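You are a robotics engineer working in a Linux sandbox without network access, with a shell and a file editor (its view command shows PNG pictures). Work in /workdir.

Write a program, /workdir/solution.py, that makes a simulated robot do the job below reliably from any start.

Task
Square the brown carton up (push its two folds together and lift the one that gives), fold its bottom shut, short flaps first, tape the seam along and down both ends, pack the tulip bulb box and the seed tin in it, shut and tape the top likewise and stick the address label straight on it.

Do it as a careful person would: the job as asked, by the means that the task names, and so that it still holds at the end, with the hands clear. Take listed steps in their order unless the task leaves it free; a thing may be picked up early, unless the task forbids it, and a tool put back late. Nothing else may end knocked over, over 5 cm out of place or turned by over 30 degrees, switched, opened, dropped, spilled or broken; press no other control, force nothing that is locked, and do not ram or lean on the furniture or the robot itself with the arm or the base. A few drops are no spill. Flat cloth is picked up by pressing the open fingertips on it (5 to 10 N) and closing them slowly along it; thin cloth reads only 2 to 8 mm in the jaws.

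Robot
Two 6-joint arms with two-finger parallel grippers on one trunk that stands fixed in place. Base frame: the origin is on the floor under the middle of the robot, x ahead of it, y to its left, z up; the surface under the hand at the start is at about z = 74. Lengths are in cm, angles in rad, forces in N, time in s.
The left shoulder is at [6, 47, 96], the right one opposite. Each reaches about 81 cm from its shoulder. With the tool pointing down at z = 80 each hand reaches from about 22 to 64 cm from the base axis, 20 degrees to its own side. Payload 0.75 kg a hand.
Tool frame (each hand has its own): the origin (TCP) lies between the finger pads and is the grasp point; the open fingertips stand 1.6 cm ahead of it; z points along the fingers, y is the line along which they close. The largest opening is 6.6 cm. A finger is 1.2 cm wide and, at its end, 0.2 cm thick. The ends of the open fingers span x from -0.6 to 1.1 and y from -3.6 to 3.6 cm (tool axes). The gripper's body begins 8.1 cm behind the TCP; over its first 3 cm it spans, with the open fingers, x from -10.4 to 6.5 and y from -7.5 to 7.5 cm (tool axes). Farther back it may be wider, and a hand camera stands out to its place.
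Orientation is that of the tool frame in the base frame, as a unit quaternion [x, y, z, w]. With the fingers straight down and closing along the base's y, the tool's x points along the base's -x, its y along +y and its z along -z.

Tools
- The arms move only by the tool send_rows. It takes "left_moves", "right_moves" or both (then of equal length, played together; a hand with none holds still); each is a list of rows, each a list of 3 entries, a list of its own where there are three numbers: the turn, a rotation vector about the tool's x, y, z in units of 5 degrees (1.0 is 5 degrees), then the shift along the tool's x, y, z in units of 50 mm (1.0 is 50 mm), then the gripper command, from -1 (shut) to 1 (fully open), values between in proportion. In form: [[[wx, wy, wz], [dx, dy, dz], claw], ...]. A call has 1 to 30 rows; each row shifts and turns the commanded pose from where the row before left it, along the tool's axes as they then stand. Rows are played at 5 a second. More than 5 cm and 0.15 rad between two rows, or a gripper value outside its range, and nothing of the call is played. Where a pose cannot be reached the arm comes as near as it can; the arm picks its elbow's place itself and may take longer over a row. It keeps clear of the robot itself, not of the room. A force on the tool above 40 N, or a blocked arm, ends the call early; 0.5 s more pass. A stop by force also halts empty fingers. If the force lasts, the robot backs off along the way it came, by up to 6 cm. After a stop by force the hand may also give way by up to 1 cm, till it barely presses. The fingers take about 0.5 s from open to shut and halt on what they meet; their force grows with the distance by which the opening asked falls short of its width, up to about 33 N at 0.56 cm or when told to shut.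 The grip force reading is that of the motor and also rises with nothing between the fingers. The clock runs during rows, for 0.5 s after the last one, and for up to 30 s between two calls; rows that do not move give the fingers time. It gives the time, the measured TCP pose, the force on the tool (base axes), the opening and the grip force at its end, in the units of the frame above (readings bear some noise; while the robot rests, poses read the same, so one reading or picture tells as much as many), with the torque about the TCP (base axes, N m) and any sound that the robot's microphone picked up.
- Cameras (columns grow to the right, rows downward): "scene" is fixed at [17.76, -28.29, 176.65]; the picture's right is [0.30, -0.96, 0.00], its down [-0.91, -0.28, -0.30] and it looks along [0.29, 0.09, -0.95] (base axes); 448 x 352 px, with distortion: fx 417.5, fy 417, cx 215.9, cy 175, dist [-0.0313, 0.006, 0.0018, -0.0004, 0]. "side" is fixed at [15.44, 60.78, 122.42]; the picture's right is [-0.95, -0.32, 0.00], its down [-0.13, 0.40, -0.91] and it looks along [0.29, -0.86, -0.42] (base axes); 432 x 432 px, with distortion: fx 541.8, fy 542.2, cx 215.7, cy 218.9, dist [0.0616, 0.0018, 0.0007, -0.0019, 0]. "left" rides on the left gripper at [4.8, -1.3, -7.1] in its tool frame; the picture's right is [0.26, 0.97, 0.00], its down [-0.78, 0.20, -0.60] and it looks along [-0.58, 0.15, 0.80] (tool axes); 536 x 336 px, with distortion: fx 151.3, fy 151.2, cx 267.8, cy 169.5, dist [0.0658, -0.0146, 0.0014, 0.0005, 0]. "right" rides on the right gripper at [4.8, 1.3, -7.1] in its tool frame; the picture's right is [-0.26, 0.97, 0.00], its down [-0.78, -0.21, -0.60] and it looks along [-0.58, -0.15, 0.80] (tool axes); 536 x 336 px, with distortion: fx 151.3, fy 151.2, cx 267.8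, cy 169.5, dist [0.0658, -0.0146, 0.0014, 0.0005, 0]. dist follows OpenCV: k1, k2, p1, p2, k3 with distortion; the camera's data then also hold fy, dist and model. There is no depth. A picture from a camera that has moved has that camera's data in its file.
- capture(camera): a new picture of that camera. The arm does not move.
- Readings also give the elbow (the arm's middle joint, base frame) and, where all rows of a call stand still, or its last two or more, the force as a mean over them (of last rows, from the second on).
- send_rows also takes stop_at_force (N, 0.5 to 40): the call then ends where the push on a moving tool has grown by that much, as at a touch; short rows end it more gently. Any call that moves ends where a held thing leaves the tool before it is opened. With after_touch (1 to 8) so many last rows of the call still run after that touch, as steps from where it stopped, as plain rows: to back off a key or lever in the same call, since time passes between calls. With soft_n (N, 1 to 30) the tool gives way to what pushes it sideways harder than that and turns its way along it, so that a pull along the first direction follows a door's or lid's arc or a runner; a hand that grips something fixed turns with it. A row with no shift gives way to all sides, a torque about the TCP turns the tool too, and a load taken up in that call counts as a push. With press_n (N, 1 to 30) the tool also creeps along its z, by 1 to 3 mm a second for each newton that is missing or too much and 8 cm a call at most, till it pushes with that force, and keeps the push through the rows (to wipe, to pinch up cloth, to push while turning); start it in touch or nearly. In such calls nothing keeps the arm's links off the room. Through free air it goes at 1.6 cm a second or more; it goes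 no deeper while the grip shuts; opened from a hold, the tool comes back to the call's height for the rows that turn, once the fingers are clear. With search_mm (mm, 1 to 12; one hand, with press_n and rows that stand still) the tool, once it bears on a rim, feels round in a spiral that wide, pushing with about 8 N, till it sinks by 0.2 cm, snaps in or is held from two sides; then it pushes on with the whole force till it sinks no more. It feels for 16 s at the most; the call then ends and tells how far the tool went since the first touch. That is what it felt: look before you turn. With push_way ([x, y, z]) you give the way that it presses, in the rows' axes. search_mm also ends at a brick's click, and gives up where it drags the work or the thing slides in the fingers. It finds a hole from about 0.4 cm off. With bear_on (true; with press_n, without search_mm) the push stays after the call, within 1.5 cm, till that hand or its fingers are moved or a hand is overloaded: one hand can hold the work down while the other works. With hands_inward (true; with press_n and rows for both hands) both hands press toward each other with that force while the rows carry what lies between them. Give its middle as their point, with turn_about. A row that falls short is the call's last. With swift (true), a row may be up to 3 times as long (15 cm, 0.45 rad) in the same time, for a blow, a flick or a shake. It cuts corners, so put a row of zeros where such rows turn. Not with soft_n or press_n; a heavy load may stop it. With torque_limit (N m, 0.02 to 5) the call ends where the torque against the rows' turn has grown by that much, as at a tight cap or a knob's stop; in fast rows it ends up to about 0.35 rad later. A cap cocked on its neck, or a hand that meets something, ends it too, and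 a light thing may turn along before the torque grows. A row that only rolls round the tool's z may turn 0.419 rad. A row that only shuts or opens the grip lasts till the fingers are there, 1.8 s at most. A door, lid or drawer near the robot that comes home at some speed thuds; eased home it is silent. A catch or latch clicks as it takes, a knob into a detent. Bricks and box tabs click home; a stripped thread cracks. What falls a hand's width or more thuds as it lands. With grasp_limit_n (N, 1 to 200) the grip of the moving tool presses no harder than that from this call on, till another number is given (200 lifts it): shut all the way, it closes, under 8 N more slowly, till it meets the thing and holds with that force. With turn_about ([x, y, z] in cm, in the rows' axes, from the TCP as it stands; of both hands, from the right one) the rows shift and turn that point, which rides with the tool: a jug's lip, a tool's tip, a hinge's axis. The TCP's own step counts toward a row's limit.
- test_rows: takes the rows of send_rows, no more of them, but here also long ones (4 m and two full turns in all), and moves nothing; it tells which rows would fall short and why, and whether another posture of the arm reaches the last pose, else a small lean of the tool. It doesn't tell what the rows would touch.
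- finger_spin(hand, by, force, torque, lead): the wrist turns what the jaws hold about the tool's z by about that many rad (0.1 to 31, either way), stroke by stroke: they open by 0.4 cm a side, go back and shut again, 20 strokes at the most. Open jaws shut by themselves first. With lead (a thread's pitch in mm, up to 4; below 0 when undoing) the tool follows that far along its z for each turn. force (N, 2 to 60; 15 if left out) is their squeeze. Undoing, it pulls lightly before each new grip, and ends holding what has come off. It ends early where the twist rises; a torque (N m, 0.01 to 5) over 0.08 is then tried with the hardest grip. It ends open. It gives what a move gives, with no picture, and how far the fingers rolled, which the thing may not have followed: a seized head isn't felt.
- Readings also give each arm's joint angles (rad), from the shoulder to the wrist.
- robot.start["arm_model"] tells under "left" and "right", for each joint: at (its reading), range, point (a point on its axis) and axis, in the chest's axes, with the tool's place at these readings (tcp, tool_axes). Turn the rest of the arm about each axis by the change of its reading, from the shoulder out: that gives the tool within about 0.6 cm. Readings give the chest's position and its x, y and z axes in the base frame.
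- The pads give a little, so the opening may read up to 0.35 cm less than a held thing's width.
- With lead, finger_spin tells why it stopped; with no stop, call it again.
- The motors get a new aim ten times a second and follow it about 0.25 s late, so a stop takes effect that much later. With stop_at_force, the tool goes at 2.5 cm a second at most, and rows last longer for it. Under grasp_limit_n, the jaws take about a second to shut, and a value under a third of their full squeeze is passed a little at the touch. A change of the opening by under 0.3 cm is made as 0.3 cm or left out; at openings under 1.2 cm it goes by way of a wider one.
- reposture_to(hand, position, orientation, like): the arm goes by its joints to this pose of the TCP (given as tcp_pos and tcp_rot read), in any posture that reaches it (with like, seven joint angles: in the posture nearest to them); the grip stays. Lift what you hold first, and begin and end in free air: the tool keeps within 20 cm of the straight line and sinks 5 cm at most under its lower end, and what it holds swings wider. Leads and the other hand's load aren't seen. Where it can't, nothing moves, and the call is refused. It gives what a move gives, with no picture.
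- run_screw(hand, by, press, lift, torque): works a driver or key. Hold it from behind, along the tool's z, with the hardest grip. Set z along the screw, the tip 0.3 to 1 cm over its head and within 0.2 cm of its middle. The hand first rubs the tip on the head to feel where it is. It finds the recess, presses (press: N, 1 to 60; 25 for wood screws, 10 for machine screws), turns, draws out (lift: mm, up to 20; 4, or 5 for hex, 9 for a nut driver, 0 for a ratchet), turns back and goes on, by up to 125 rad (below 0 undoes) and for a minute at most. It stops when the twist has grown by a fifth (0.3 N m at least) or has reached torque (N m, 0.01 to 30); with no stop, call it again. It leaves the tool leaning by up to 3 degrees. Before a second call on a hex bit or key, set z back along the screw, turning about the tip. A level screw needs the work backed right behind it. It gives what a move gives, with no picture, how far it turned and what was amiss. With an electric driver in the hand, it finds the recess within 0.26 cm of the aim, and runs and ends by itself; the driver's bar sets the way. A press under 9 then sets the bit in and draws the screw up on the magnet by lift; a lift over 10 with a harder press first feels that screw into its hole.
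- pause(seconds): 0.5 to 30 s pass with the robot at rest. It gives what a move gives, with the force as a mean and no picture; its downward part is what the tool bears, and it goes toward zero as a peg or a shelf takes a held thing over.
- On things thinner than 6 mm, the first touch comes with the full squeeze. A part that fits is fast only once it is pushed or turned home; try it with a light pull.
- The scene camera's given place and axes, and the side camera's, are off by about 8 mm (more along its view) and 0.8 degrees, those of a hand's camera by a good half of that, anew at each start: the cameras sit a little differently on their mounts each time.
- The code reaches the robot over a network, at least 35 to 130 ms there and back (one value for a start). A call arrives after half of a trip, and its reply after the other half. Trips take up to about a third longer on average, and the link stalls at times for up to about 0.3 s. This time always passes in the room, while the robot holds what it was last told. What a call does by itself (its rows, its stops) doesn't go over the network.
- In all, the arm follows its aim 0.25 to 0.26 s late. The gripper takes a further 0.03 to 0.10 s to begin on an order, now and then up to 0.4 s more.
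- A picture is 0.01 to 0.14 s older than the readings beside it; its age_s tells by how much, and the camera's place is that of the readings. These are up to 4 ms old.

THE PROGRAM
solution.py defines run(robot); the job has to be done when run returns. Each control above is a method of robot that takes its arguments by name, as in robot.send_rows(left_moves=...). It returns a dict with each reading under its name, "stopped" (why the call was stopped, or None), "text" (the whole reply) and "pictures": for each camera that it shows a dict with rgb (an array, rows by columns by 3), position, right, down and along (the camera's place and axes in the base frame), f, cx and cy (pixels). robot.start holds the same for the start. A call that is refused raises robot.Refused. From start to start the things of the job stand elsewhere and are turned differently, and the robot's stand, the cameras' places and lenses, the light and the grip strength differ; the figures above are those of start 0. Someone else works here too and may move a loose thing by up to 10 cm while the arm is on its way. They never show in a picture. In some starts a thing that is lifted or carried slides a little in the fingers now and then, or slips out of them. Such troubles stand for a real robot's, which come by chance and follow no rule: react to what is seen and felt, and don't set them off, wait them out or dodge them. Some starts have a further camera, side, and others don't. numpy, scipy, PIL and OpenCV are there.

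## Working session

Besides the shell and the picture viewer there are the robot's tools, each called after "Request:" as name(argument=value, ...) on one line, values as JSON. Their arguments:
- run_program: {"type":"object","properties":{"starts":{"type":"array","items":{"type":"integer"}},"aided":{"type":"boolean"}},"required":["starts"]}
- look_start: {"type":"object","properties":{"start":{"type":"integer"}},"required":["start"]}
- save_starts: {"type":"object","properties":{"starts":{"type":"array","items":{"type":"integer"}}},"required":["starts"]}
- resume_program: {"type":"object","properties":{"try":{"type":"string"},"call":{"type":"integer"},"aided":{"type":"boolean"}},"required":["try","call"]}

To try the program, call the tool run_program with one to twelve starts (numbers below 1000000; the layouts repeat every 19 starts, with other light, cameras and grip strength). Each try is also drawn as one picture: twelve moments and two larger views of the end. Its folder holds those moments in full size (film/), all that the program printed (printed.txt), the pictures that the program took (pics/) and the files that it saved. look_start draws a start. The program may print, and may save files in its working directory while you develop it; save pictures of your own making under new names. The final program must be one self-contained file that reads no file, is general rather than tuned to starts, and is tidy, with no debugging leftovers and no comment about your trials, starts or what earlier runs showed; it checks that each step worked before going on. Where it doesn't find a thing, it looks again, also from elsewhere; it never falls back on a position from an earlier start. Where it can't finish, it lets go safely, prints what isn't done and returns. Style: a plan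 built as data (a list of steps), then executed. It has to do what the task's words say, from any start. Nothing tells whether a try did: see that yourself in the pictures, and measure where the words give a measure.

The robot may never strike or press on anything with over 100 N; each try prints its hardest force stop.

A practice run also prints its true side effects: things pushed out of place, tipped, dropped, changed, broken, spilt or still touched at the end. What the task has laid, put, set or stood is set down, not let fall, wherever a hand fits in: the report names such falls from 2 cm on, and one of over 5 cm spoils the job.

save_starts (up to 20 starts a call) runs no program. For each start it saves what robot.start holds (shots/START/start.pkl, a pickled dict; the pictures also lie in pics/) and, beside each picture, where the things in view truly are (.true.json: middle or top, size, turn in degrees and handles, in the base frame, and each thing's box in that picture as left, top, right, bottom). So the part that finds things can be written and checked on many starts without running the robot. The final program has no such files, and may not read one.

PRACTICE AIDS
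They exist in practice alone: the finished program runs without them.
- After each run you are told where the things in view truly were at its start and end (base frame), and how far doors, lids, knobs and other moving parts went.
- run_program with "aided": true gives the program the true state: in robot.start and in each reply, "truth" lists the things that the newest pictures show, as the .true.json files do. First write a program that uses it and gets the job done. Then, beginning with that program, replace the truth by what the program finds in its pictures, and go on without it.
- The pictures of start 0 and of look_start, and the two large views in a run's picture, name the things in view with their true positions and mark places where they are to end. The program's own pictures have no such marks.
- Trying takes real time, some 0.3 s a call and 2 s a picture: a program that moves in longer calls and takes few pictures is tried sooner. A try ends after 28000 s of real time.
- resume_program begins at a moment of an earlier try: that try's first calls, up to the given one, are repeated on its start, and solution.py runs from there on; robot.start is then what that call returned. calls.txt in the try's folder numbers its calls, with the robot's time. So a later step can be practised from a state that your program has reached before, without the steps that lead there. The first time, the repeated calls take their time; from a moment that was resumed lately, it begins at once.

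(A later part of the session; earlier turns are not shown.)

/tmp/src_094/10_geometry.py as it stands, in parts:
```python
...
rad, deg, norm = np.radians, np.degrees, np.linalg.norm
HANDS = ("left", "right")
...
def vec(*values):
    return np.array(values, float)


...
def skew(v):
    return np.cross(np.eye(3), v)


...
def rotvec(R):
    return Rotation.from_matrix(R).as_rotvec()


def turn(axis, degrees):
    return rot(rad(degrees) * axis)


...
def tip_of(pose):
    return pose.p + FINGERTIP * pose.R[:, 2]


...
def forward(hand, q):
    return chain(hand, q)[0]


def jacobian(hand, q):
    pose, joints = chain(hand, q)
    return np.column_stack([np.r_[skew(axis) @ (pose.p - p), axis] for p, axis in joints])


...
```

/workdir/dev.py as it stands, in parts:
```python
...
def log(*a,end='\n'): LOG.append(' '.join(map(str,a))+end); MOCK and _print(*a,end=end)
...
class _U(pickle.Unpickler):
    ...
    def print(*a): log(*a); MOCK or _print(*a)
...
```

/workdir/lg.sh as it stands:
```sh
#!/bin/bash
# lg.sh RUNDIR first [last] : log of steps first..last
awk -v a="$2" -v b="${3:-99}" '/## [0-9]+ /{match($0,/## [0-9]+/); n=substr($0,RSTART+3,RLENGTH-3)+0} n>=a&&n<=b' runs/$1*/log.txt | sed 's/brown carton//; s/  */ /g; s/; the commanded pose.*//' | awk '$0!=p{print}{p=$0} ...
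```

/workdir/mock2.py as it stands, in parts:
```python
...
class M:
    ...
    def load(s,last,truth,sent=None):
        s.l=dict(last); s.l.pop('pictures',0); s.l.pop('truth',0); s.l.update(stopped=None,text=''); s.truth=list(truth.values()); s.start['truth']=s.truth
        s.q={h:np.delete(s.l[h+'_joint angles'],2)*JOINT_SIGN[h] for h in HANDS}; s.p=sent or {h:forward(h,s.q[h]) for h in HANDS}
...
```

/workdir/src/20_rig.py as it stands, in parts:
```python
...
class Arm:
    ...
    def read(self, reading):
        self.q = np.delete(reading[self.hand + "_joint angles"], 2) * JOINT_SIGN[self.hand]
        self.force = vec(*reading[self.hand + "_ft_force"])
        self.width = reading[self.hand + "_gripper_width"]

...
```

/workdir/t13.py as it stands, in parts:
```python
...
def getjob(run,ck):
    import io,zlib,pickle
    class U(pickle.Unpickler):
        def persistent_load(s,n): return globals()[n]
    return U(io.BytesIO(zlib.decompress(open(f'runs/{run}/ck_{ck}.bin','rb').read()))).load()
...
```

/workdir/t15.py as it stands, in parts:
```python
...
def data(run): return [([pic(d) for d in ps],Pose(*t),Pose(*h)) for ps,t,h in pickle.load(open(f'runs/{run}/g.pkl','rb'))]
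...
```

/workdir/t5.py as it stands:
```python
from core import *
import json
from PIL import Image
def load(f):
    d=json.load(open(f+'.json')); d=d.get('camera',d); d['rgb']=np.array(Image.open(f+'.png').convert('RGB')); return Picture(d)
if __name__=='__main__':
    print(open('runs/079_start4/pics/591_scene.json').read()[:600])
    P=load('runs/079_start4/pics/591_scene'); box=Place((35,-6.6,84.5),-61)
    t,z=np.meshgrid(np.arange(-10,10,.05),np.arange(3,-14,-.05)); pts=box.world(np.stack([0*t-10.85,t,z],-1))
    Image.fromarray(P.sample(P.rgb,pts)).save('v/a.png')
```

View /workdir/v/a.png

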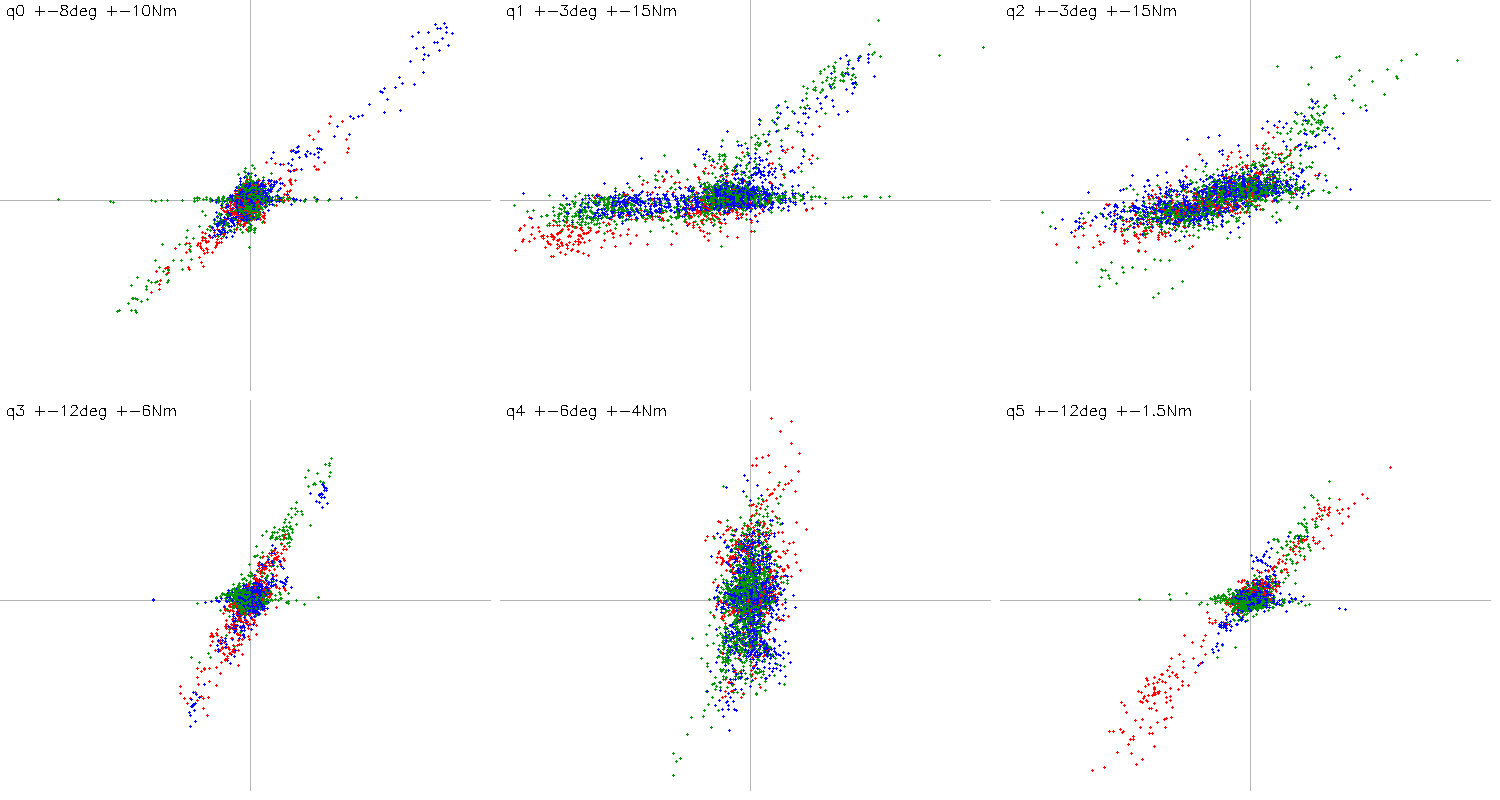

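```bash
cd /workdir && cat > t22.py <<'E'
import numpy as np,glob,cv2,sys
exec(open('src/10_geometry.py').read())
np.set_printoptions(suppress=True,precision=1,linewidth=200)
D=np.vstack([np.load(f) for f in sorted(glob.glob('runs/100*/data.npy'))])
T=np.array([jacobian(HANDS[int(r[2])],r[3:9]).T@np.r_[-r[21:24]/100,-r[24:27]] for r in D]); E=D[:,9:15]-D[:,3:9]
for j,lo in enumerate((2,3,3.5,1.2,2,0.25)):
    for sg in (1,-1):
        m=(sg*T[:,j]>lo)&(abs(E[:,j])<0.2)
        if m.sum()<8: continue
        a=np.polyfit(T[m,j],E[m,j],1); b=np.polyfit(E[m,j],T[m,j],1)
        print(j,sg,m.sum(),'E on T: K',round(1/a[0]),'E0',deg(a[1]).round(2),' T on E: K',round(b[0]),' ratio',round(T[m,j].mean()/E[m,j].mean(),1))
# free air with the gun
m=(norm(D[:,33:36],axis=1)>0)&(norm(D[:,27:30],axis=1)==0)&(D[:,0]==11)
for r,t,e in list(zip(D[m],T[m],E[m]))[:60:3]:
    P=forward('right',r[3:9]); J=jacobian('right',r[3:9])
    print('q',deg(r[3:9]).round(),'off',deg(r[3:9]-r[15:21]),'T',t,'model',J.T@np.r_[0,0,4,skew(P.R@r[33:36])@Z]/100)
E
python3 t22.py; for s in 8 9 12; do W=130 ./lg.sh 100_start$s 10 20 | grep "see held"; done; grep -h "see held" runs/09[2-7]*/log.txt | cut -c1-120
```

```text
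0 1 71 E on T: K 80 E0 0.2  T on E: K 73  ratio 75.7
0 -1 87 E on T: K 77 E0 0.16  T on E: K 61  ratio 81.9
1 1 220 E on T: K 313 E0 -0.67  T on E: K 257  ratio 604.8
1 -1 52 E on T: K 2543 E0 -2.12  T on E: K 1  ratio 92.8
2 1 148 E on T: K 321 E0 -0.38  T on E: K 157  ratio 499.2
2 -1 29 E on T: K -1492 E0 -1.72  T on E: K -16  ratio 200.4
3 1 134 E on T: K 55 E0 -0.39  T on E: K 45  ratio 65.5
3 -1 103 E on T: K 64 E0 0.16  T on E: K 43  ratio 70.3
4 1 45 E on T: K 206 E0 -0.25  T on E: K 22  ratio 314.6
4 -1 28 E on T: K 62 E0 1.35  T on E: K 43  ratio 155.4
5 1 150 E on T: K 9 E0 -0.44  T on E: K 6  ratio 11.1
5 -1 112 E on T: K 12 E0 -0.76  T on E: K 8  ratio 9.6
q [ 79.  13.  77. -42.  58.  57.] off [ 1.4 -0.6 -0.8  0.9  3.  -0.7] T [-0.2 -1.3 -1.3 -0.3 -0.5  0.1] model [ 0.  -2.1 -1.6 -0.4 -0.3  0. ]
q [ 78.  14.  77. -43.  56.  58.] off [ 0.2  0.3  0.  -0.   0.3 -0. ] T [-0.9 -2.5  0.  -0.3  1.1  0. ] model [ 0.  -2.2 -1.6 -0.4 -0.3  0. ]
q [-11.  -6.  85.  52.  74. -34.] off [-0.1 -0.7  0.2 -1.6 -0.4  0.1] T [-1.2 -1.9 -2.9  1.2 -1.2  0.3] model [ 0.  -1.4 -1.3  0.8 -0.2  0.2]
q [ 80.  12.  82. -50.  54.  64.] off [ 1.  -0.1 -0.8  2.5  2.7 -2.1] T [ 0.1 -1.1 -0.9 -0.2 -0.3  0. ] model [ 0.  -2.1 -1.6 -0.5 -0.3  0. ]
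q [ 79.  12.  83. -53.  51.  66.] off [-0.1  0.1  0.4 -0.1  0.2  0. ] T [-0.5 -2.7 -0.2 -0.2  1.   0. ] model [ 0.  -2.2 -1.7 -0.5 -0.2  0. ]
q [-12.  14.  96.  82.  68. -46.] off [ 0.3 -0.6  0.1 -0.9 -0.8  0. ] T [-0.8 -1.1 -1.9  1.5 -0.3  0.5] model [ 0.  -1.6 -1.1  1.   0.4  0.3]
q [ -42.    7.  144.  111.   82. -156.] off [-0.1 -1.1  0.1 -1.2 -0.6  0.3] T [ 0.2 -0.8 -0.3  0.2  0.7  0.1] model [ 0.  -1.3 -1.   0.5  0.9  0. ]
q [ 72.  21.  61. -23.  72.  39.] off [ 0.1  0.8  0.2  0.9  0.5 -0.5] T [-0.2 -1.  -0.6  0.  -0.1  0.1] model [ 0.  -2.2 -1.5 -0.2 -0.3  0. ]
q [ 72.  20.  61. -23.  72.  40.] off [-0.1  0.3  0.1 -0.  -0.   0.1] T [-1.  -2.4  0.4 -0.2  1.5  0.1] model [ 0.  -2.2 -1.5 -0.3 -0.3  0. ]
q [ -45.   -2.  134.  100.   61. -137.] off [-0.2 -0.3 -0.1 -0.7  0.   0. ] T [ 0.2 -0.6 -0.4  0.4  0.6  0.1] model [ 0.  -1.6 -1.4  0.7  0.7  0. ]
q [ 71.  17.  69. -27.  67.  43.] off [-0.1  0.4  0.7  0.5  0.1 -0.5] T [-0.1 -1.6 -0.9 -0.2 -0.2  0.1] model [ 0.  -2.1 -1.5 -0.3 -0.3  0. ]
q [ 71.  17.  68. -28.  67.  43.] off [ 0.  -0.2 -0.2  0.1 -0.2 -0.2] T [-0.4 -3.3 -1.1 -0.4  0.4 -0. ] model [ 0.  -2.1 -1.6 -0.3 -0.3  0. ]
q [-24.  39.  79.  85.  94. -39.] off [ 0.1 -0.3 -0.6  0.8  0.2  4.3] T [-1.2  0.5 -1.  -0.1 -1.2 -0.5] model [ 0.  -1.6 -0.6  1.   0.6  0.3]
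q [ 78.   9.  86. -47.  53.  67.] off [ 1.2 -0.8 -0.6  2.2  2.6 -1.9] T [-0.2 -1.1 -1.1 -0.3 -0.3  0. ] model [ 0.  -2.1 -1.6 -0.4 -0.3  0. ]
q [ 77.  10.  87. -50.  51.  69.] off [ 0.1  0.2  0.  -0.2  0.5 -0.2] T [-0.4 -2.1 -0.1 -0.1  0.8  0.1] model [ 0.  -2.1 -1.7 -0.4 -0.3  0. ]
q [-14.  -5.  88.  60.  72. -35.] off [-0.2 -0.2 -0.1 -1.1 -0.1  0.4] T [-0.9 -1.2 -2.2  1.1 -0.9  0.3] model [ 0.  -1.4 -1.3  0.8 -0.1  0.2]
q [ 78.  11.  87. -45.  50.  73.] off [0.2 0.5 0.6 1.  0.2 0.2] T [ 0.5 -1.  -0.7 -0.1 -0.3  0. ] model [ 0.  -2.1 -1.7 -0.3 -0.3  0.1]
q [ 73.   5.  94. -45.  44.  74.] off [ 0.1  0.1  0.1 -0.3  0.1  0.5] T [-1.  -2.7 -0.1 -0.1  0.9  0.1] model [ 0.  -2.1 -1.8 -0.3 -0.4  0.1]
q [-14.  -8.  92.  65.  69. -34.] off [-0.1 -0.9  0.7 -0.7 -0.2 -0.5] T [-0.8 -1.1 -2.4  1.2 -1.   0.3] model [ 0.  -1.4 -1.3  0.9 -0.1  0.3]
q [ 79.  11.  83. -45.  54.  71.] off [ 1.2 -0.7 -0.8  1.7  2.7 -0.9] T [-0.2 -1.2 -0.7 -0.2 -0.1  0.1] model [ 0.  -2.1 -1.7 -0.4 -0.3  0.1]
 see held [37.1 0.2 0.3 -0. 0.5 -0.2] m=0.54 #273 true 38.3 [-0.4 0.3 0.1] roller err [0.1 0.2 0.7]
 see held [34.6 0.3 0.3 -0. 0.7 0.2] m=0.49 #544 true 35.9 [-0.3 0.3 0.2] roller err [0.1 0.2 0.7]
 see held [60.4 0.5 0.2 0.5 2. -0.3] m=0.55 #254 true 61.5 [-0. 0.3 0.5] roller err [0.3 0.2 0.5]
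 see held [59.8 0.7 0.2 0.3 2.2 -0.7] m=0.55 #533 true 60.4 [0.2 0.2 0.3] roller err [0.4 0.1 0.3]
 see held [39.5 1.5 0.2 0.3 1.3 -0.7] m=0.49 #291 true 40.3 [ 0.9 -0.3 0.2] roller err [0.1 0.6 0.7]
 see held [42.9 0.8 0.2 0.4 1.1 -0. ] m=0.50 #324 true 43.6 [ 0.2 -0.3 0.2] roller err [0.1 0.5 0.7]
   see held  [36.2  0.2  0.2  0.2  1.8  0.3] m=0.42 #262 true 37.4 [-0.4 -0.1 -0. ] roller err [-0.1  0.5  0.9]
   see held  [33.4  0.1  0.1  0.4  1.6 -1.1] m=0.26 #484 true 34.1 [-0.5 -0.   0.1] roller err [-0.1 -0.1  0.8]
   see held  [41.9  0.1  0.1  0.3  0.9 -1.3] m=0.49 #501 true 42.3 [-0.3 -0.1  0.1] roller err [-0.1 -0.2  0.5]
   see held  [40.1  0.   0.1  0.4  0.6  0.2] m=0.16 #556 true 42.4 [-0.1 -0.1  0.2] roller err [-0.7  0.4  0.9]
   see held  [46.   0.2  0.4  0.2  0.3 -0.4] m=0.57 #250 true 47.5 [-0.2  0.3  0.9] roller err [0.3 0.4 0.3]
   see held  [42.8  0.4  0.4  0.2  0.6 -0.5] m=0.60 #283 true 44.5 [-0.1  0.3  0.8] roller err [0.4 0.2 0.3]
   see held  [47.3  0.2  0.5  0.2  2.6 -1.3] m=0.56 #261 true 46.9 [-0.2  0.5  0. ] roller err [ 0.4 -0.2  0.1]
   see held  [42.4  0.3  0.5  0.3  0.7 -0. ] m=0.58 #279 true 43.6 [-0.1  0.4  0.7] roller err [0.3 0.4 0.3]
   see held  [41.1  0.6  0.1  0.3  1.2 -1. ] m=0.55 #270 true 41.9 [ 0.1 -0.2  0.5] roller err [0.4 0.3 0.4]
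   see held  [43.9  0.3  0.2  0.2  1.2 -1. ] m=0.53 #545 true 44.6 [-0.2 -0.2  0.5] roller err [0.4 0.2 0.3]
   see held  [36.3  0.5  0.2 -0.1  0.5  1. ] m=0.53 #265 true 38.1 [-0.2  0.4  0. ] roller err [-0.   0.5  1. ]
```

```bash
cd /workdir && cat > t23.py <<'E'
import numpy as np,glob,cv2,sys
from collections import defaultdict
exec(open('src/10_geometry.py').read())
np.set_printoptions(suppress=True,precision=1,linewidth=200,formatter={'float':lambda x:f"{x:5.1f}"})
G=defaultdict(list)
for f in sorted(glob.glob(f'runs/{sys.argv[1]}*/data.npy')):
    D=np.load(f); seen=defaultdict(int)
    for r in D[(norm(D[:,27:30],axis=1)>1.1)&(norm(D[:,33:36],axis=1)==0)]:
        st=int(r[0]); st={17:8,18:9}.get(st,st)
        if st in (2,3,14,15) or len(sys.argv)>2 and str(st) not in sys.argv[2:]: continue
        hand=HANDS[int(r[2])]; R=turn(Z,-82 if st<8 else -61); k=(st,hand[0],round(norm(r[27:29]),1),round(r[29],1)); seen[k,r[0]]+=1
        if seen[k,r[0]]>(4 if st==13 else 2): continue
        P,Q=forward(hand,r[3:9]),forward(hand,r[15:21])
        G[k+(seen[k,r[0]],)].append(np.r_[r[27:30]@R,-r[21:24]@R,(tip_of(P)-tip_of(Q))@R,deg(rotvec(P.R@Q.R.T))@R])
for k,v in sorted(G.items(),key=lambda kv:kv[0][0]):
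    v=np.array(v); m=v.mean(0); print(k[0],k[1],len(v),'push',m[:3],'F',m[3:6],'err',m[6:9],'sd',v[:,6:9].std(0).max().round(1),'rot',m[9:])
E
python3 t23.py 100
```

```text
4 r 5 push [  0.0   0.0  -8.0] F [ -3.3   6.3 -25.2] err [  0.0   0.1   0.5] sd 0.2 rot [  0.3   0.0   0.6]
4 r 5 push [  0.0   0.0  -8.0] F [ -3.7   0.7 -16.3] err [  0.5   0.7   0.5] sd 0.8 rot [  1.0   0.1  -0.2]
5 l 6 push [  0.0   0.0  -7.0] F [ -1.3   0.1  -1.7] err [ -0.1  -0.1   0.0] sd 0.1 rot [  0.3   0.3  -0.6]
5 l 6 push [  0.0   0.0  -7.0] F [ -2.3  -0.7  -2.7] err [ -0.1  -0.0  -0.0] sd 0.1 rot [  0.4   0.4  -0.7]
5 l 6 push [ 11.0  -0.2  -7.0] F [ 23.1   0.0  -5.9] err [ -0.1   0.1   0.0] sd 0.3 rot [ -0.4  -0.2   0.1]
5 r 6 push [-13.0   0.2   0.0] F [-25.3  -0.1   0.0] err [ -0.7   0.5   0.5] sd 0.3 rot [  0.7   2.7  -3.6]
5 r 6 push [-13.0   0.2   0.0] F [-23.7  -0.5   1.5] err [ -0.9   0.8   0.7] sd 0.2 rot [  1.3   3.5  -4.4]
5 l 6 push [  4.8  -0.1  -5.0] F [  6.9  -0.9  -1.5] err [ -0.0   0.1   0.0] sd 0.2 rot [ -0.0  -0.2   0.1]
5 r 6 push [ -6.0   0.1   0.0] F [ -8.4  -0.1  -0.2] err [ -1.3   0.7   1.0] sd 0.2 rot [  1.5   2.9  -2.0]
5 l 6 push [  2.4  -0.0  -5.0] F [ -3.9  -3.8   2.8] err [ -0.0   0.0   0.0] sd 0.2 rot [  0.3   0.0  -0.4]
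5 r 6 push [ -3.0   0.0   0.0] F [ -2.9   1.4   1.6] err [ -1.3   0.2   1.0] sd 0.2 rot [  1.3   2.2  -0.5]
6 l 6 push [  0.0   0.0  -4.0] F [  0.9   0.1  -0.7] err [  0.0   0.2   0.1] sd 0.1 rot [  0.7   0.4  -0.4]
6 l 6 push [  1.6  -0.0  -4.0] F [  1.6  -1.1  -1.2] err [  0.2   0.1   0.1] sd 0.2 rot [  0.9   0.4  -0.4]
6 r 6 push [ -2.0   0.0   0.0] F [ -2.2   0.0   2.5] err [ -0.5   0.5   1.0] sd 0.1 rot [  1.2   1.1  -0.6]
6 l 6 push [  1.2  -0.0   0.0] F [  0.5  -1.2   0.8] err [  0.3   0.2   0.6] sd 0.2 rot [  0.4  -0.6   0.0]
6 r 6 push [ -1.5   0.0   0.0] F [ -3.4   3.8  -1.6] err [ -0.4   0.2   0.7] sd 0.2 rot [  0.7   0.8  -0.5]
6 l 5 push [  1.5   0.0   0.0] F [  6.3   2.2  -2.4] err [  0.5   0.0   0.8] sd 0.1 rot [  0.2  -0.8  -0.1]
6 r 5 push [ -1.5  -0.0   0.0] F [  0.3  -5.1   0.9] err [ -0.5   0.2   0.7] sd 0.1 rot [  0.7   0.9  -0.2]
6 r 6 push [ -2.0   0.0  -6.0] F [  0.2  -2.7  -2.8] err [ -0.3   0.0   0.5] sd 0.2 rot [  0.6   0.4   0.0]
6 r 6 push [ -2.0   0.0  -6.0] F [ -1.8   3.0  -2.7] err [ -0.6  -0.1   0.1] sd 0.3 rot [  0.5   0.1   0.5]
8 l 8 push [  1.5  -0.0   0.0] F [  9.7   0.0   0.2] err [ -0.0   0.1   0.1] sd 0.2 rot [  0.1  -0.1  -0.0]
8 r 8 push [ -1.5   0.0   0.0] F [ -5.1  -5.6  -0.8] err [  0.2   0.1   0.0] sd 0.3 rot [ -0.0   0.7  -0.5]
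8 l 8 push [  1.2  -0.0   0.0] F [ 10.2  -0.2  -0.2] err [  0.0   0.1   0.1] sd 0.2 rot [  0.1  -0.3  -0.1]
8 r 8 push [ -1.2   0.0   0.0] F [ -4.2  -3.8  -2.5] err [  0.4   0.1   0.3] sd 0.3 rot [  0.5   0.7  -0.7]
9 l 8 push [  0.0   0.0  -4.0] F [  1.4   0.4  -9.5] err [  0.2   0.1   0.3] sd 0.1 rot [  0.7  -0.2  -0.2]
9 l 8 push [  0.0   0.0  -2.0] F [ -5.2  -0.9   0.4] err [  0.1   0.1  -0.3] sd 0.1 rot [  1.0   0.0  -0.4]
9 r 8 push [  0.0   0.0  -3.0] F [  0.1  -0.9  -5.3] err [  0.0   0.1   0.1] sd 0.1 rot [  0.1   0.2  -0.3]
9 l 8 push [ -0.0  -4.2  -1.5] F [ -4.6 -10.0   0.0] err [ -0.4   0.2  -0.4] sd 0.3 rot [  0.5   0.5  -0.6]
9 l 8 push [ -0.0  -3.2  -3.2] F [ -3.7  -8.1  -3.2] err [ -0.4   0.5  -0.0] sd 0.4 rot [  0.8   0.4  -0.3]
9 l 8 push [ -0.0  -1.5  -4.2] F [ -0.4  -3.2  -8.5] err [ -0.2   0.4   0.1] sd 1.4 rot [  0.5   0.6  -0.0]
9 l 8 push [  0.0  -0.0  -4.5] F [  1.5  -0.6 -12.9] err [ -0.1   0.2   0.3] sd 0.6 rot [ -0.1   0.7   0.2]
9 l 8 push [  0.0   0.0  -7.0] F [  0.6  -0.3 -16.3] err [ -0.1   0.0   0.2] sd 0.2 rot [ -0.2   0.8   0.2]
9 r 8 push [  0.0   0.0  -3.0] F [ -0.4   1.8  -0.5] err [ -0.0  -0.3  -0.5] sd 0.2 rot [ -0.6  -0.0   0.1]
9 l 8 push [ -0.0  -3.8  -7.0] F [ -1.5  -5.7 -16.0] err [ -0.1  -0.3   0.2] sd 0.4 rot [ -0.1   0.9  -0.2]
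9 r 8 push [  0.0   3.8  -1.4] F [  0.6  10.2  -2.2] err [ -0.1   0.2  -0.0] sd 0.1 rot [ -0.1  -0.2  -0.6]
9 l 8 push [ -0.0  -2.8  -7.0] F [ -2.6  -3.4 -15.2] err [ -0.1  -0.4   0.2] sd 0.3 rot [  0.0   0.9  -0.5]
9 r 8 push [  0.0   2.8  -2.8] F [  1.4   6.6  -5.4] err [ -0.1   0.3   0.1] sd 0.2 rot [  0.2  -0.5  -1.1]
9 l 8 push [ -0.0  -1.4  -7.0] F [ -1.5  -1.6 -15.5] err [ -0.1  -0.5   0.2] sd 0.4 rot [  0.0   0.9  -0.5]
9 r 8 push [  0.0   1.4  -3.8] F [  2.1   2.9  -5.8] err [  0.1   0.3  -0.0] sd 0.1 rot [  0.3  -1.1  -0.7]
9 l 8 push [ -0.0  -0.0  -7.0] F [  0.6   0.9 -16.7] err [ -0.1  -0.6   0.2] sd 0.3 rot [ -0.0   1.0  -0.5]
9 r 8 push [  0.0   0.0  -4.0] F [  0.5  -3.7 -13.4] err [  0.2   0.2   0.1] sd 0.1 rot [  0.5  -1.2  -0.2]
9 r 8 push [  0.0   0.0  -9.0] F [  3.5  -2.6 -23.2] err [  0.2   0.1   0.1] sd 0.1 rot [  0.5  -2.2  -0.1]
9 l 8 push [  0.0   0.0 -10.0] F [ -0.1   0.0 -18.9] err [ -0.2   0.0   0.4] sd 0.1 rot [  0.9   0.3  -0.5]
9 r 8 push [  0.0   0.0  -8.0] F [  2.8  -1.2 -22.2] err [  0.1  -0.1   0.0] sd 0.1 rot [  1.1  -2.1   1.5]
9 l 8 push [  0.0   0.0 -12.0] F [  0.6  -0.0 -24.6] err [ -0.1   0.3   0.4] sd 0.3 rot [  2.2   1.0   0.3]
10 r 6 push [  0.0   0.0   2.0] F [ -0.0  -0.2   1.7] err [  0.0  -0.0  -0.1] sd 0.1 rot [  0.0  -0.1  -0.3]
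10 l 2 push [  0.0   0.0 -12.0] F [ -0.7  -0.7 -16.8] err [ -0.2   0.7   0.5] sd 0.3 rot [  3.9   0.3  -0.1]
11 r 3 push [  0.0   0.0   2.0] F [ -0.3  -0.3   1.5] err [  0.1  -0.1  -0.1] sd 0.3 rot [  0.2  -0.3  -0.3]
11 l 6 push [  0.0   0.0 -12.0] F [ -0.0  -0.3 -26.2] err [ -0.2   1.0   0.4] sd 0.3 rot [  6.0  -0.2  -1.0]
11 l 1 push [  0.0   0.0 -12.0] F [ -1.0   0.6 -29.2] err [ -0.5   0.7   0.4] sd 0.0 rot [  5.9  -0.6  -1.4]
13 l 2 push [  8.0   0.3   0.0] F [ 22.0  -0.6  -3.9] err [  0.1  -0.3   0.1] sd 0.2 rot [ -0.0  -0.1  -0.3]
13 r 2 push [ -8.0  -0.3   0.0] F [-20.6  -4.8   3.1] err [  0.7   0.2   0.3] sd 0.1 rot [  1.4   0.5  -1.1]
13 l 2 push [  8.0   0.3   0.5] F [ 19.0   0.3   5.0] err [ -0.1  -0.1  -0.3] sd 0.2 rot [  0.5   0.5  -0.4]
13 r 2 push [ -8.0  -0.3   0.5] F [-18.7  -1.3   2.1] err [  0.4   0.2   0.9] sd 0.2 rot [  1.2   1.7  -1.2]
13 l 2 push [  8.0   0.1   0.5] F [ 11.1   0.5  -0.8] err [  0.0  -0.2  -0.1] sd 0.1 rot [ -0.4   0.2  -0.1]
13 r 2 push [ -8.0  -0.1   0.5] F [-13.4   0.2  -2.5] err [  0.3  -0.3   0.3] sd 0.1 rot [ -0.0   0.2  -0.2]
13 l 2 push [  8.0  -0.4   0.5] F [  8.1  -2.7   3.5] err [  0.1   0.4   0.2] sd 0.2 rot [ -0.7  -0.3   1.3]
13 r 2 push [ -8.0   0.4   0.5] F [-12.0   4.7  -0.5] err [  0.1   0.2   0.4] sd 0.1 rot [  0.2   0.9  -0.6]
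13 l 2 push [  7.9  -0.9   0.5] F [ 16.7  -2.1  -2.5] err [ -0.3   0.1  -0.1] sd 0.2 rot [  0.5   0.2   0.3]
13 r 2 push [ -7.9   0.9   0.5] F [-13.9   1.9  -1.7] err [ -0.2   0.2   0.6] sd 0.1 rot [  0.5   1.2  -0.5]
13 l 2 push [  7.9  -1.2   0.0] F [ 19.3  -2.7  -4.8] err [  0.0  -0.0   0.2] sd 0.1 rot [  0.3  -0.5  -0.0]
13 r 2 push [ -7.9   1.2   0.0] F [-14.6   6.4  -2.9] err [  0.3   0.5   0.6] sd 0.2 rot [  1.4   0.6  -0.9]
16 l 2 push [  5.9  -1.1   0.0] F [ 13.9  -2.8  -2.4] err [ -0.0   0.2  -0.3] sd 0.2 rot [  0.3   0.4  -0.0]
16 r 2 push [ -5.9   1.1   0.0] F [-12.5   5.0  -2.3] err [  0.3   0.5   0.0] sd 0.2 rot [  0.7   0.1  -0.5]
16 l 2 push [  6.0  -0.2   0.0] F [ 17.4  -1.4  -2.3] err [ -0.4   0.6  -0.6] sd 0.1 rot [  0.5   0.7   0.2]
16 r 2 push [ -6.0   0.2   0.0] F [ -9.9   5.8  -1.9] err [ -0.1   0.3   0.2] sd 0.1 rot [  0.4   0.5  -0.2]
19 r 2 push [  0.0   0.0   2.0] F [ -0.6  -0.7   0.6] err [  0.2  -0.1  -0.0] sd 0.2 rot [  0.0  -0.1  -0.4]
20 l 2 push [  0.0   0.0 -12.0] F [ -3.8  -1.9 -26.9] err [ -0.3   1.1   0.4] sd 0.5 rot [  6.2  -0.5  -1.4]
23 r 2 push [  0.0   0.0  -6.0] F [  1.4  -0.8 -15.0] err [  0.1   0.1   0.1] sd 0.1 rot [  0.8  -1.0   1.1]
23 r 2 push [  0.0   0.0  -6.0] F [  1.9  -1.7 -13.5] err [ -0.0   0.4   0.2] sd 0.4 rot [  1.1  -0.9   1.4]
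```

```bash
cd /workdir && cat > t24.py <<'E'
import numpy as np,glob,cv2,sys
exec(open('src/10_geometry.py').read())
np.set_printoptions(suppress=True,linewidth=200,formatter={'float':lambda x:f"{x:5.1f}"})
D=np.vstack([np.load(f) for f in sorted(glob.glob('runs/100*/data.npy'))])
m=(norm(D[:,33:36],axis=1)>0)&(norm(D[:,27:30],axis=1)==0)
A=[];B=[]
for r in D[m]:
    P=forward('right',r[3:9]); J=jacobian('right',r[3:9]); T=J.T@np.r_[-r[21:24]/100,-r[24:27]]
    A.append(np.c_[J.T@np.r_[0,0,1,0,0,0]/100,J.T@np.r_[0,0,0,skew(P.R@r[33:36])@Z]/100]/vec(.4,.7,.7,.2,.7,.05)[:,None]); B.append(T/vec(.4,.7,.7,.2,.7,.05))
print(least_squares(lambda x:np.vstack(A)@x-np.hstack(B),[4,1],loss='soft_l1').x)
for run in sys.argv[1:]:
    D=np.load(f'runs/{run}/data.npy'); D=D[(D[:,2]==1)&(norm(D[:,33:36],axis=1)>0)]; i=0; n=0
    for l in open(f'runs/{run}/log.txt'):
        if 'see held' in l: print(l[:60]); n+=1
        k=re.match(r'(.*?) *\[(.*?)\] \[(.*?)\] \[(.*?)\] (\S+) true \[(.*?)\] lean (\S+)',l)
        if not k or n>1: continue
        tg,rd,F,tr=(vec(*k[j].split()) for j in (2,3,4,6))
        while abs(D[i,23]-F[2])>0.51 or abs(norm(D[i,21:23])-norm(F[:2]))>0.75: i+=1
        r=D[i]; i+=1; P=forward('right',r[3:9]); M=-r[24:27]@P.R*100
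        print(f"{k[1]:9}",tg,'read',rd,'true',tr,k[7].rjust(3),'w',k[5].ljust(4),'M',M.round().astype(int),'E5',round(100*11*(r[14]-r[8])))
E
python3 t24.py 100_start8 100_start9; W=130 ./lg.sh 100_start12 11 11 | head -8
```

```text
[  3.6   1.2]
   see held  [37.1  0.2  0.3 -0.   0.5 -0.2] m=0.54 #273 tru
          [-12.6  -0.0  -5.0] read [-12.7   0.0  -5.4] true [-12.6  -0.4  -4.8]  -2 w 2.17 M [-19  -2   9] E5 3
RIP       [-10.1  -0.0  -5.0] read [ -9.4   0.9  -4.5] true [-12.2   0.6  -4.2]  -9 w 2.36 M [ 180   -1 -121] E5 -114
          [-10.1  -0.5  -4.5] read [ -8.5   0.6  -4.2] true [-11.4   0.3  -3.9]  -8 w 2.36 M [ 180   25 -108] E5 -112
RIP       [-10.1  -0.9  -4.0] read [ -8.7   0.1  -3.9] true [-11.5  -0.3  -3.6]  -8 w 2.36 M [ 176   27 -110] E5 -112
          [-10.1  -0.9  -3.3] read [ -8.6   0.3  -2.6] true [-11.3  -0.2  -2.3]  -8 w 2.36 M [ 155   -5 -104] E5 -122
RIP       [-10.1  -1.1  -1.5] read [ -8.5   0.3  -0.6] true [-11.3  -0.3  -0.3]  -8 w 2.36 M [ 147   15 -104] E5 -135
RIP       [-11.5  -1.3  -0.3] read [ -9.4  -0.3   0.5] true [-10.7  -0.4   0.6]  -4 w 2.22 M [ 3 -6 -8] E5 -6
          [-11.5  -1.1   1.7] read [-10.7  -0.7   1.9] true [-11.1  -0.8   2.2]  -3 w 2.17 M [-3 12  8] E5 4
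          [ -9.3  -0.7   1.7] read [ -8.5  -0.2   1.7] true [ -9.0  -0.3   2.0]  -3 w 2.17 M [-24 -10   6] E5 7
          [ -9.0  -0.5   1.4] read [ -9.1  -1.3   1.2] true [ -9.0  -1.0   1.4]  -3 w 2.17 M [-24  25  18] E5 16
RIP       [ -6.0   0.2   1.4] read [ -7.0  -1.1   1.1] true [ -6.9  -0.8   1.4]  -6 w 2.17 M [-14  -1   6] E5 -6
RIP       [ -3.1   0.9   1.4] read [ -3.2  -0.1   1.1] true [ -3.2   0.3   1.4] -10 w 2.17 M [ -7 -13   6] E5 3
RIP, RIP  [ -0.2   0.9   1.4] read [  1.1   0.4   1.1] true [  1.0   0.7   1.3] -15 w 2.17 M [ 3 12 -1] E5 -15
RIP       [  2.6   0.7   1.4] read [  5.0  -0.0   1.2] true [  5.0   0.3   1.3] -20 w 2.17 M [  8  10 -16] E5 -34
RIP       [  5.5   0.7   1.4] read [  7.9  -0.5   0.2] true [  5.9   0.2   1.3] -33 w 2.26 M [ 83  36 -63] E5 -87
RIP       [  8.4   1.0   1.4] read [ 10.6  -0.5   0.1] true [  8.8   0.2   1.2] -39 w 2.26 M [111  22 -73] E5 -105
RIP       [ 13.6   1.3   1.4] read [ 14.0   1.4   1.3] true [ 14.2   2.5   1.0] -58 w 2.17 M [-55   6  30] E5 31
          [ 13.8   0.5  -0.7] read [ 14.0   0.5  -0.9] true [ 14.1   1.4  -1.3] -78 w 2.17 M [-58   9  24] E5 22
RIP       [ 12.1   0.2  -0.7] read [ 12.2  -0.3  -1.1] true [ 12.6   1.3  -2.9] -79 w 2.22 M [-91  10  48] E5 49
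          [ 12.1   0.3  -1.2] read [ 12.2  -0.2  -1.5] true [ 12.6   1.3  -3.4] -79 w 2.22 M [-83 -22  46] E5 47
          [ 12.1   0.5  -1.7] read [ 12.2  -0.2  -2.0] true [ 12.6   1.4  -3.9] -79 w 2.22 M [-71 -36  45] E5 47
RIP       [ 12.1   0.6  -2.2] read [ 12.2   0.0  -2.4] true [ 12.6   1.4  -4.2] -80 w 2.22 M [-71 -22  39] E5 42
          [ 12.1   0.5  -3.5] read [ 11.0   1.5  -2.1] true [ 12.7   3.0  -3.4] -47 w 2.26 M [-103   -6   72] E5 95
          [ 12.1  -0.4  -3.5] read [ 10.8   1.0  -1.6] true [ 12.8   2.5  -2.6] -39 w 2.26 M [-110   -7   83] E5 108
SNAP      [ 12.1  -0.9  -3.5] read [ 10.5   0.7  -1.5] true [ 12.8   2.2  -2.3] -32 w 2.3  M [-113    6  105] E5 134
   see held  [34.6  0.3  0.3 -0.   0.7  0.2] m=0.49 #544 tru
   see held  [60.4  0.5  0.2  0.5  2.  -0.3] m=0.55 #254 tru
          [-12.6   0.0  -5.0] read [-12.6  -0.0  -5.1] true [-12.1  -0.0  -4.4]  -2 w 2.18 M [-16  -4  11] E5 9
RIP       [-10.1   0.0  -5.0] read [ -7.6   1.6  -4.3] true [-11.9   0.6  -4.1] -11 w 2.44 M [ 50   1 -70] E5 -76
RIP       [-10.1  -0.9  -4.5] read [ -7.2   0.6  -3.9] true [-11.7  -0.4  -3.6] -11 w 2.48 M [ 65   7 -85] E5 -74
          [-10.1  -1.3  -4.0] read [ -7.2   0.1  -3.5] true [-11.8  -1.1  -3.2] -12 w 2.49 M [ 59  19 -73] E5 -87
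          [-10.1  -1.4  -3.3] read [ -7.1   0.2  -2.5] true [-11.8  -0.9  -2.3] -12 w 2.49 M [ 44   2 -60] E5 -71
RIP       [-10.1  -1.5  -1.5] read [ -7.0   0.3  -0.7] true [-11.9  -0.9  -0.5] -12 w 2.49 M [ 56   6 -71] E5 -92
          [-11.5  -1.6  -0.3] read [ -9.8  -0.5   0.6] true [-11.0  -1.0   0.7]  -4 w 2.25 M [12  5 -2] E5 -12
          [-11.5  -1.3   1.7] read [-10.5  -1.0   2.0] true [-10.6  -1.5   2.1]  -2 w 2.18 M [ 2  8 12] E5 6
          [ -9.3  -0.7   1.7] read [ -8.2  -0.4   1.9] true [ -8.2  -0.7   2.1]  -2 w 2.17 M [-16  -2  16] E5 11
          [ -9.0  -0.5   1.4] read [ -8.9  -1.4   1.2] true [ -8.7  -1.7   1.4]  -3 w 2.18 M [-9 29 22] E5 18
RIP       [ -6.0   0.4   1.4] read [ -7.0  -0.9   1.2] true [ -6.7  -1.1   1.4]  -8 w 2.18 M [-10  -5   0] E5 -6
RIP       [ -3.1   0.9   1.4] read [ -3.1  -0.0   1.3] true [ -2.9  -0.3   1.4] -10 w 2.18 M [-2 -2  0] E5 -9
RIP       [ -0.2   0.9   1.4] read [  0.9   0.1   1.2] true [  1.1  -0.1   1.3] -14 w 2.18 M [ 12   1 -10] E5 -24
RIP       [  2.6   0.8   1.4] read [  4.8  -0.0   1.2] true [  4.6  -0.0   1.3] -20 w 2.18 M [  7  -5 -18] E5 -39
RIP       [  5.5   0.8   1.4] read [  8.1  -0.2   0.2] true [  5.8  -0.0   1.3] -33 w 2.31 M [ 31  25 -59] E5 -85
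RIP       [  8.4   1.0   1.4] read [ 10.8  -1.0  -0.8] true [  7.3  -1.0   1.4] -43 w 2.43 M [ 47  27 -80] E5 -105
RIP       [ 13.6   1.6   1.4] read [ 14.3   1.6   1.0] true [ 15.5   1.2  -0.5] -53 w 2.25 M [-35   2  47] E5 61
          [ 13.8   0.6  -0.7] read [ 14.2   0.5  -1.2] true [ 14.7  -0.2  -3.1] -74 w 2.25 M [-39   2  47] E5 51
RIP       [ 12.1   0.3  -0.7] read [ 10.4  -1.6  -2.2] true [ 12.6  -4.7  -7.0] -69 w 2.52 M [-42   5  71] E5 72
          [ 12.1   1.2  -1.2] read [ 10.2  -0.7  -3.0] true [ 12.6  -4.1  -7.9] -68 w 2.51 M [-33 -34  68] E5 75
          [ 12.1   1.6  -1.7] read [ 10.2  -0.2  -3.3] true [ 12.7  -3.7  -8.2] -68 w 2.51 M [-38 -27  66] E5 67
          [ 12.1   1.7  -2.2] read [ 10.3  -0.0  -3.7] true [ 12.7  -3.5  -8.6] -69 w 2.51 M [-31 -28  63] E5 60
          [ 12.1   1.7  -3.5] read [  8.7   1.6  -2.1] true [ 13.2  -2.0  -5.4] -40 w 2.53 M [-3  1 38] E5 48
          [ 12.1   0.8  -3.5] read [  8.4   1.2  -1.4] true [ 13.2  -2.5  -4.2] -33 w 2.53 M [ 0  1 32] E5 52
          [ 12.1   0.1  -3.5] read [  8.3   0.6  -1.5] true [ 13.5  -2.7  -3.8] -26 w 2.52 M [-8  7 51] E5 78
SNAP      [ 12.1  -0.3  -3.5] read [  8.3   0.5  -1.7] true [ 13.7  -2.7  -3.3] -19 w 2.52 M [-22  10  66] E5 95
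   see held  [59.8  0.7  0.2  0.3  2.2 -0.7] m=0.55 #533 tru
## 11 tape the bottom
 [-12.6 -0. -5. ] [-12.4 -0.1 -5.2] [-6. 6. -1.] 2.18 true [-11.8 0.2 -5. ] lean -3
RIP [-10.1 0. -5. ] [-7.3 1.7 -4.5] [-12. 8. -1.] 2.34 true [-9.7 2.1 -4.6] lean -8
 [-10.1 -1. -4.5] [-7.2 0.7 -3.7] [-10. 6. -4.] 2.34 true [-9.9 0.9 -3.9] lean -8
RIP [-10.1 -1.4 -4. ] [-6.8 0.4 -3.4] [-9. 6. -4.] 2.34 true [-9.6 0.5 -3.6] lean -8
Trouble with 'tape the bottom': the carton gave way to the roller
SNAP gun [44.6, -59.2, 99.3] 17.0 57 [76.9, 106.0]
 r tip [ 45.6 -58.6 99.8] err [-0.12 -0.06 0.09] [-0.6 0. 0.2] F [ 0. -0. -1.] w 2.18
```

```bash
cd /workdir && cat t13.py | head -30; cat > t25.py <<'E'
from t13 import *
for r in ['100_start3','100_start6','100_start8','100_start9','100_start10','100_start12','097_start1','097_start5','097_start7']:
    try: j=getjob(r,'11')
    except Exception as e: print(r,e); continue
    l=j.rig.robot.__dict__['last']; print(r,l['right_finger_force'],round(deg(np.arctan2(j.held.R[0,0],j.held.R[2,0]))))
E
python3 t25.py
```

```text
from t7 import *
from t5 import load
import glob,sys
def getjob(run,ck):
    import io,zlib,pickle
    class U(pickle.Unpickler):
        def persistent_load(s,n): return globals()[n]
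    return U(io.BytesIO(zlib.decompress(open(f'runs/{run}/ck_{ck}.bin','rb').read()))).load()
def scenes(run):
    j=getjob(run,1); out=[]
    for f in sorted(glob.glob(f'runs/{run}/pics/*scene.png')):
        P=load(f[:-4]); P.nudge(j.eyes.scene_error); P.name=f.split('/')[-1]; out.append(P)
    return out
def sheet_of(ims,cols):
    w,h=ims[0].size; M=Image.new('RGB',(w*cols,h*((len(ims)+cols-1)//cols)))
    for i,t in enumerate(ims): M.paste(t,(w*(i%cols),h*(i//cols)))
    M.save('v/a.png')
if __name__=='__main__':
    ims=[]
    for run in ('081_start4','081_start0'):
        P=scenes(run)[3]; print(P.name)
        for a,sp in ((2,1),(28,12)):
            g=search(P,tube_shape(a),TABLE,range(-135,-39,5)); p,x,m=locate([P],tube_shape,g,[a],(3,3,10,sp)); print(pl(g),pl(p),x,m); ims.append(draw(P,[put(p,tube_shape(*x))],2).crop((200,150,800,650)))
    sheet_of(ims,2)
100_start3 19.5 58
100_start6 21.7 58
100_start8 32.8 37
100_start9 23.9 60
100_start10 21.1 53
100_start12 31.8 40
097_start1 31.8 42
097_start5 32.7 41
097_start7 32.9 36
```

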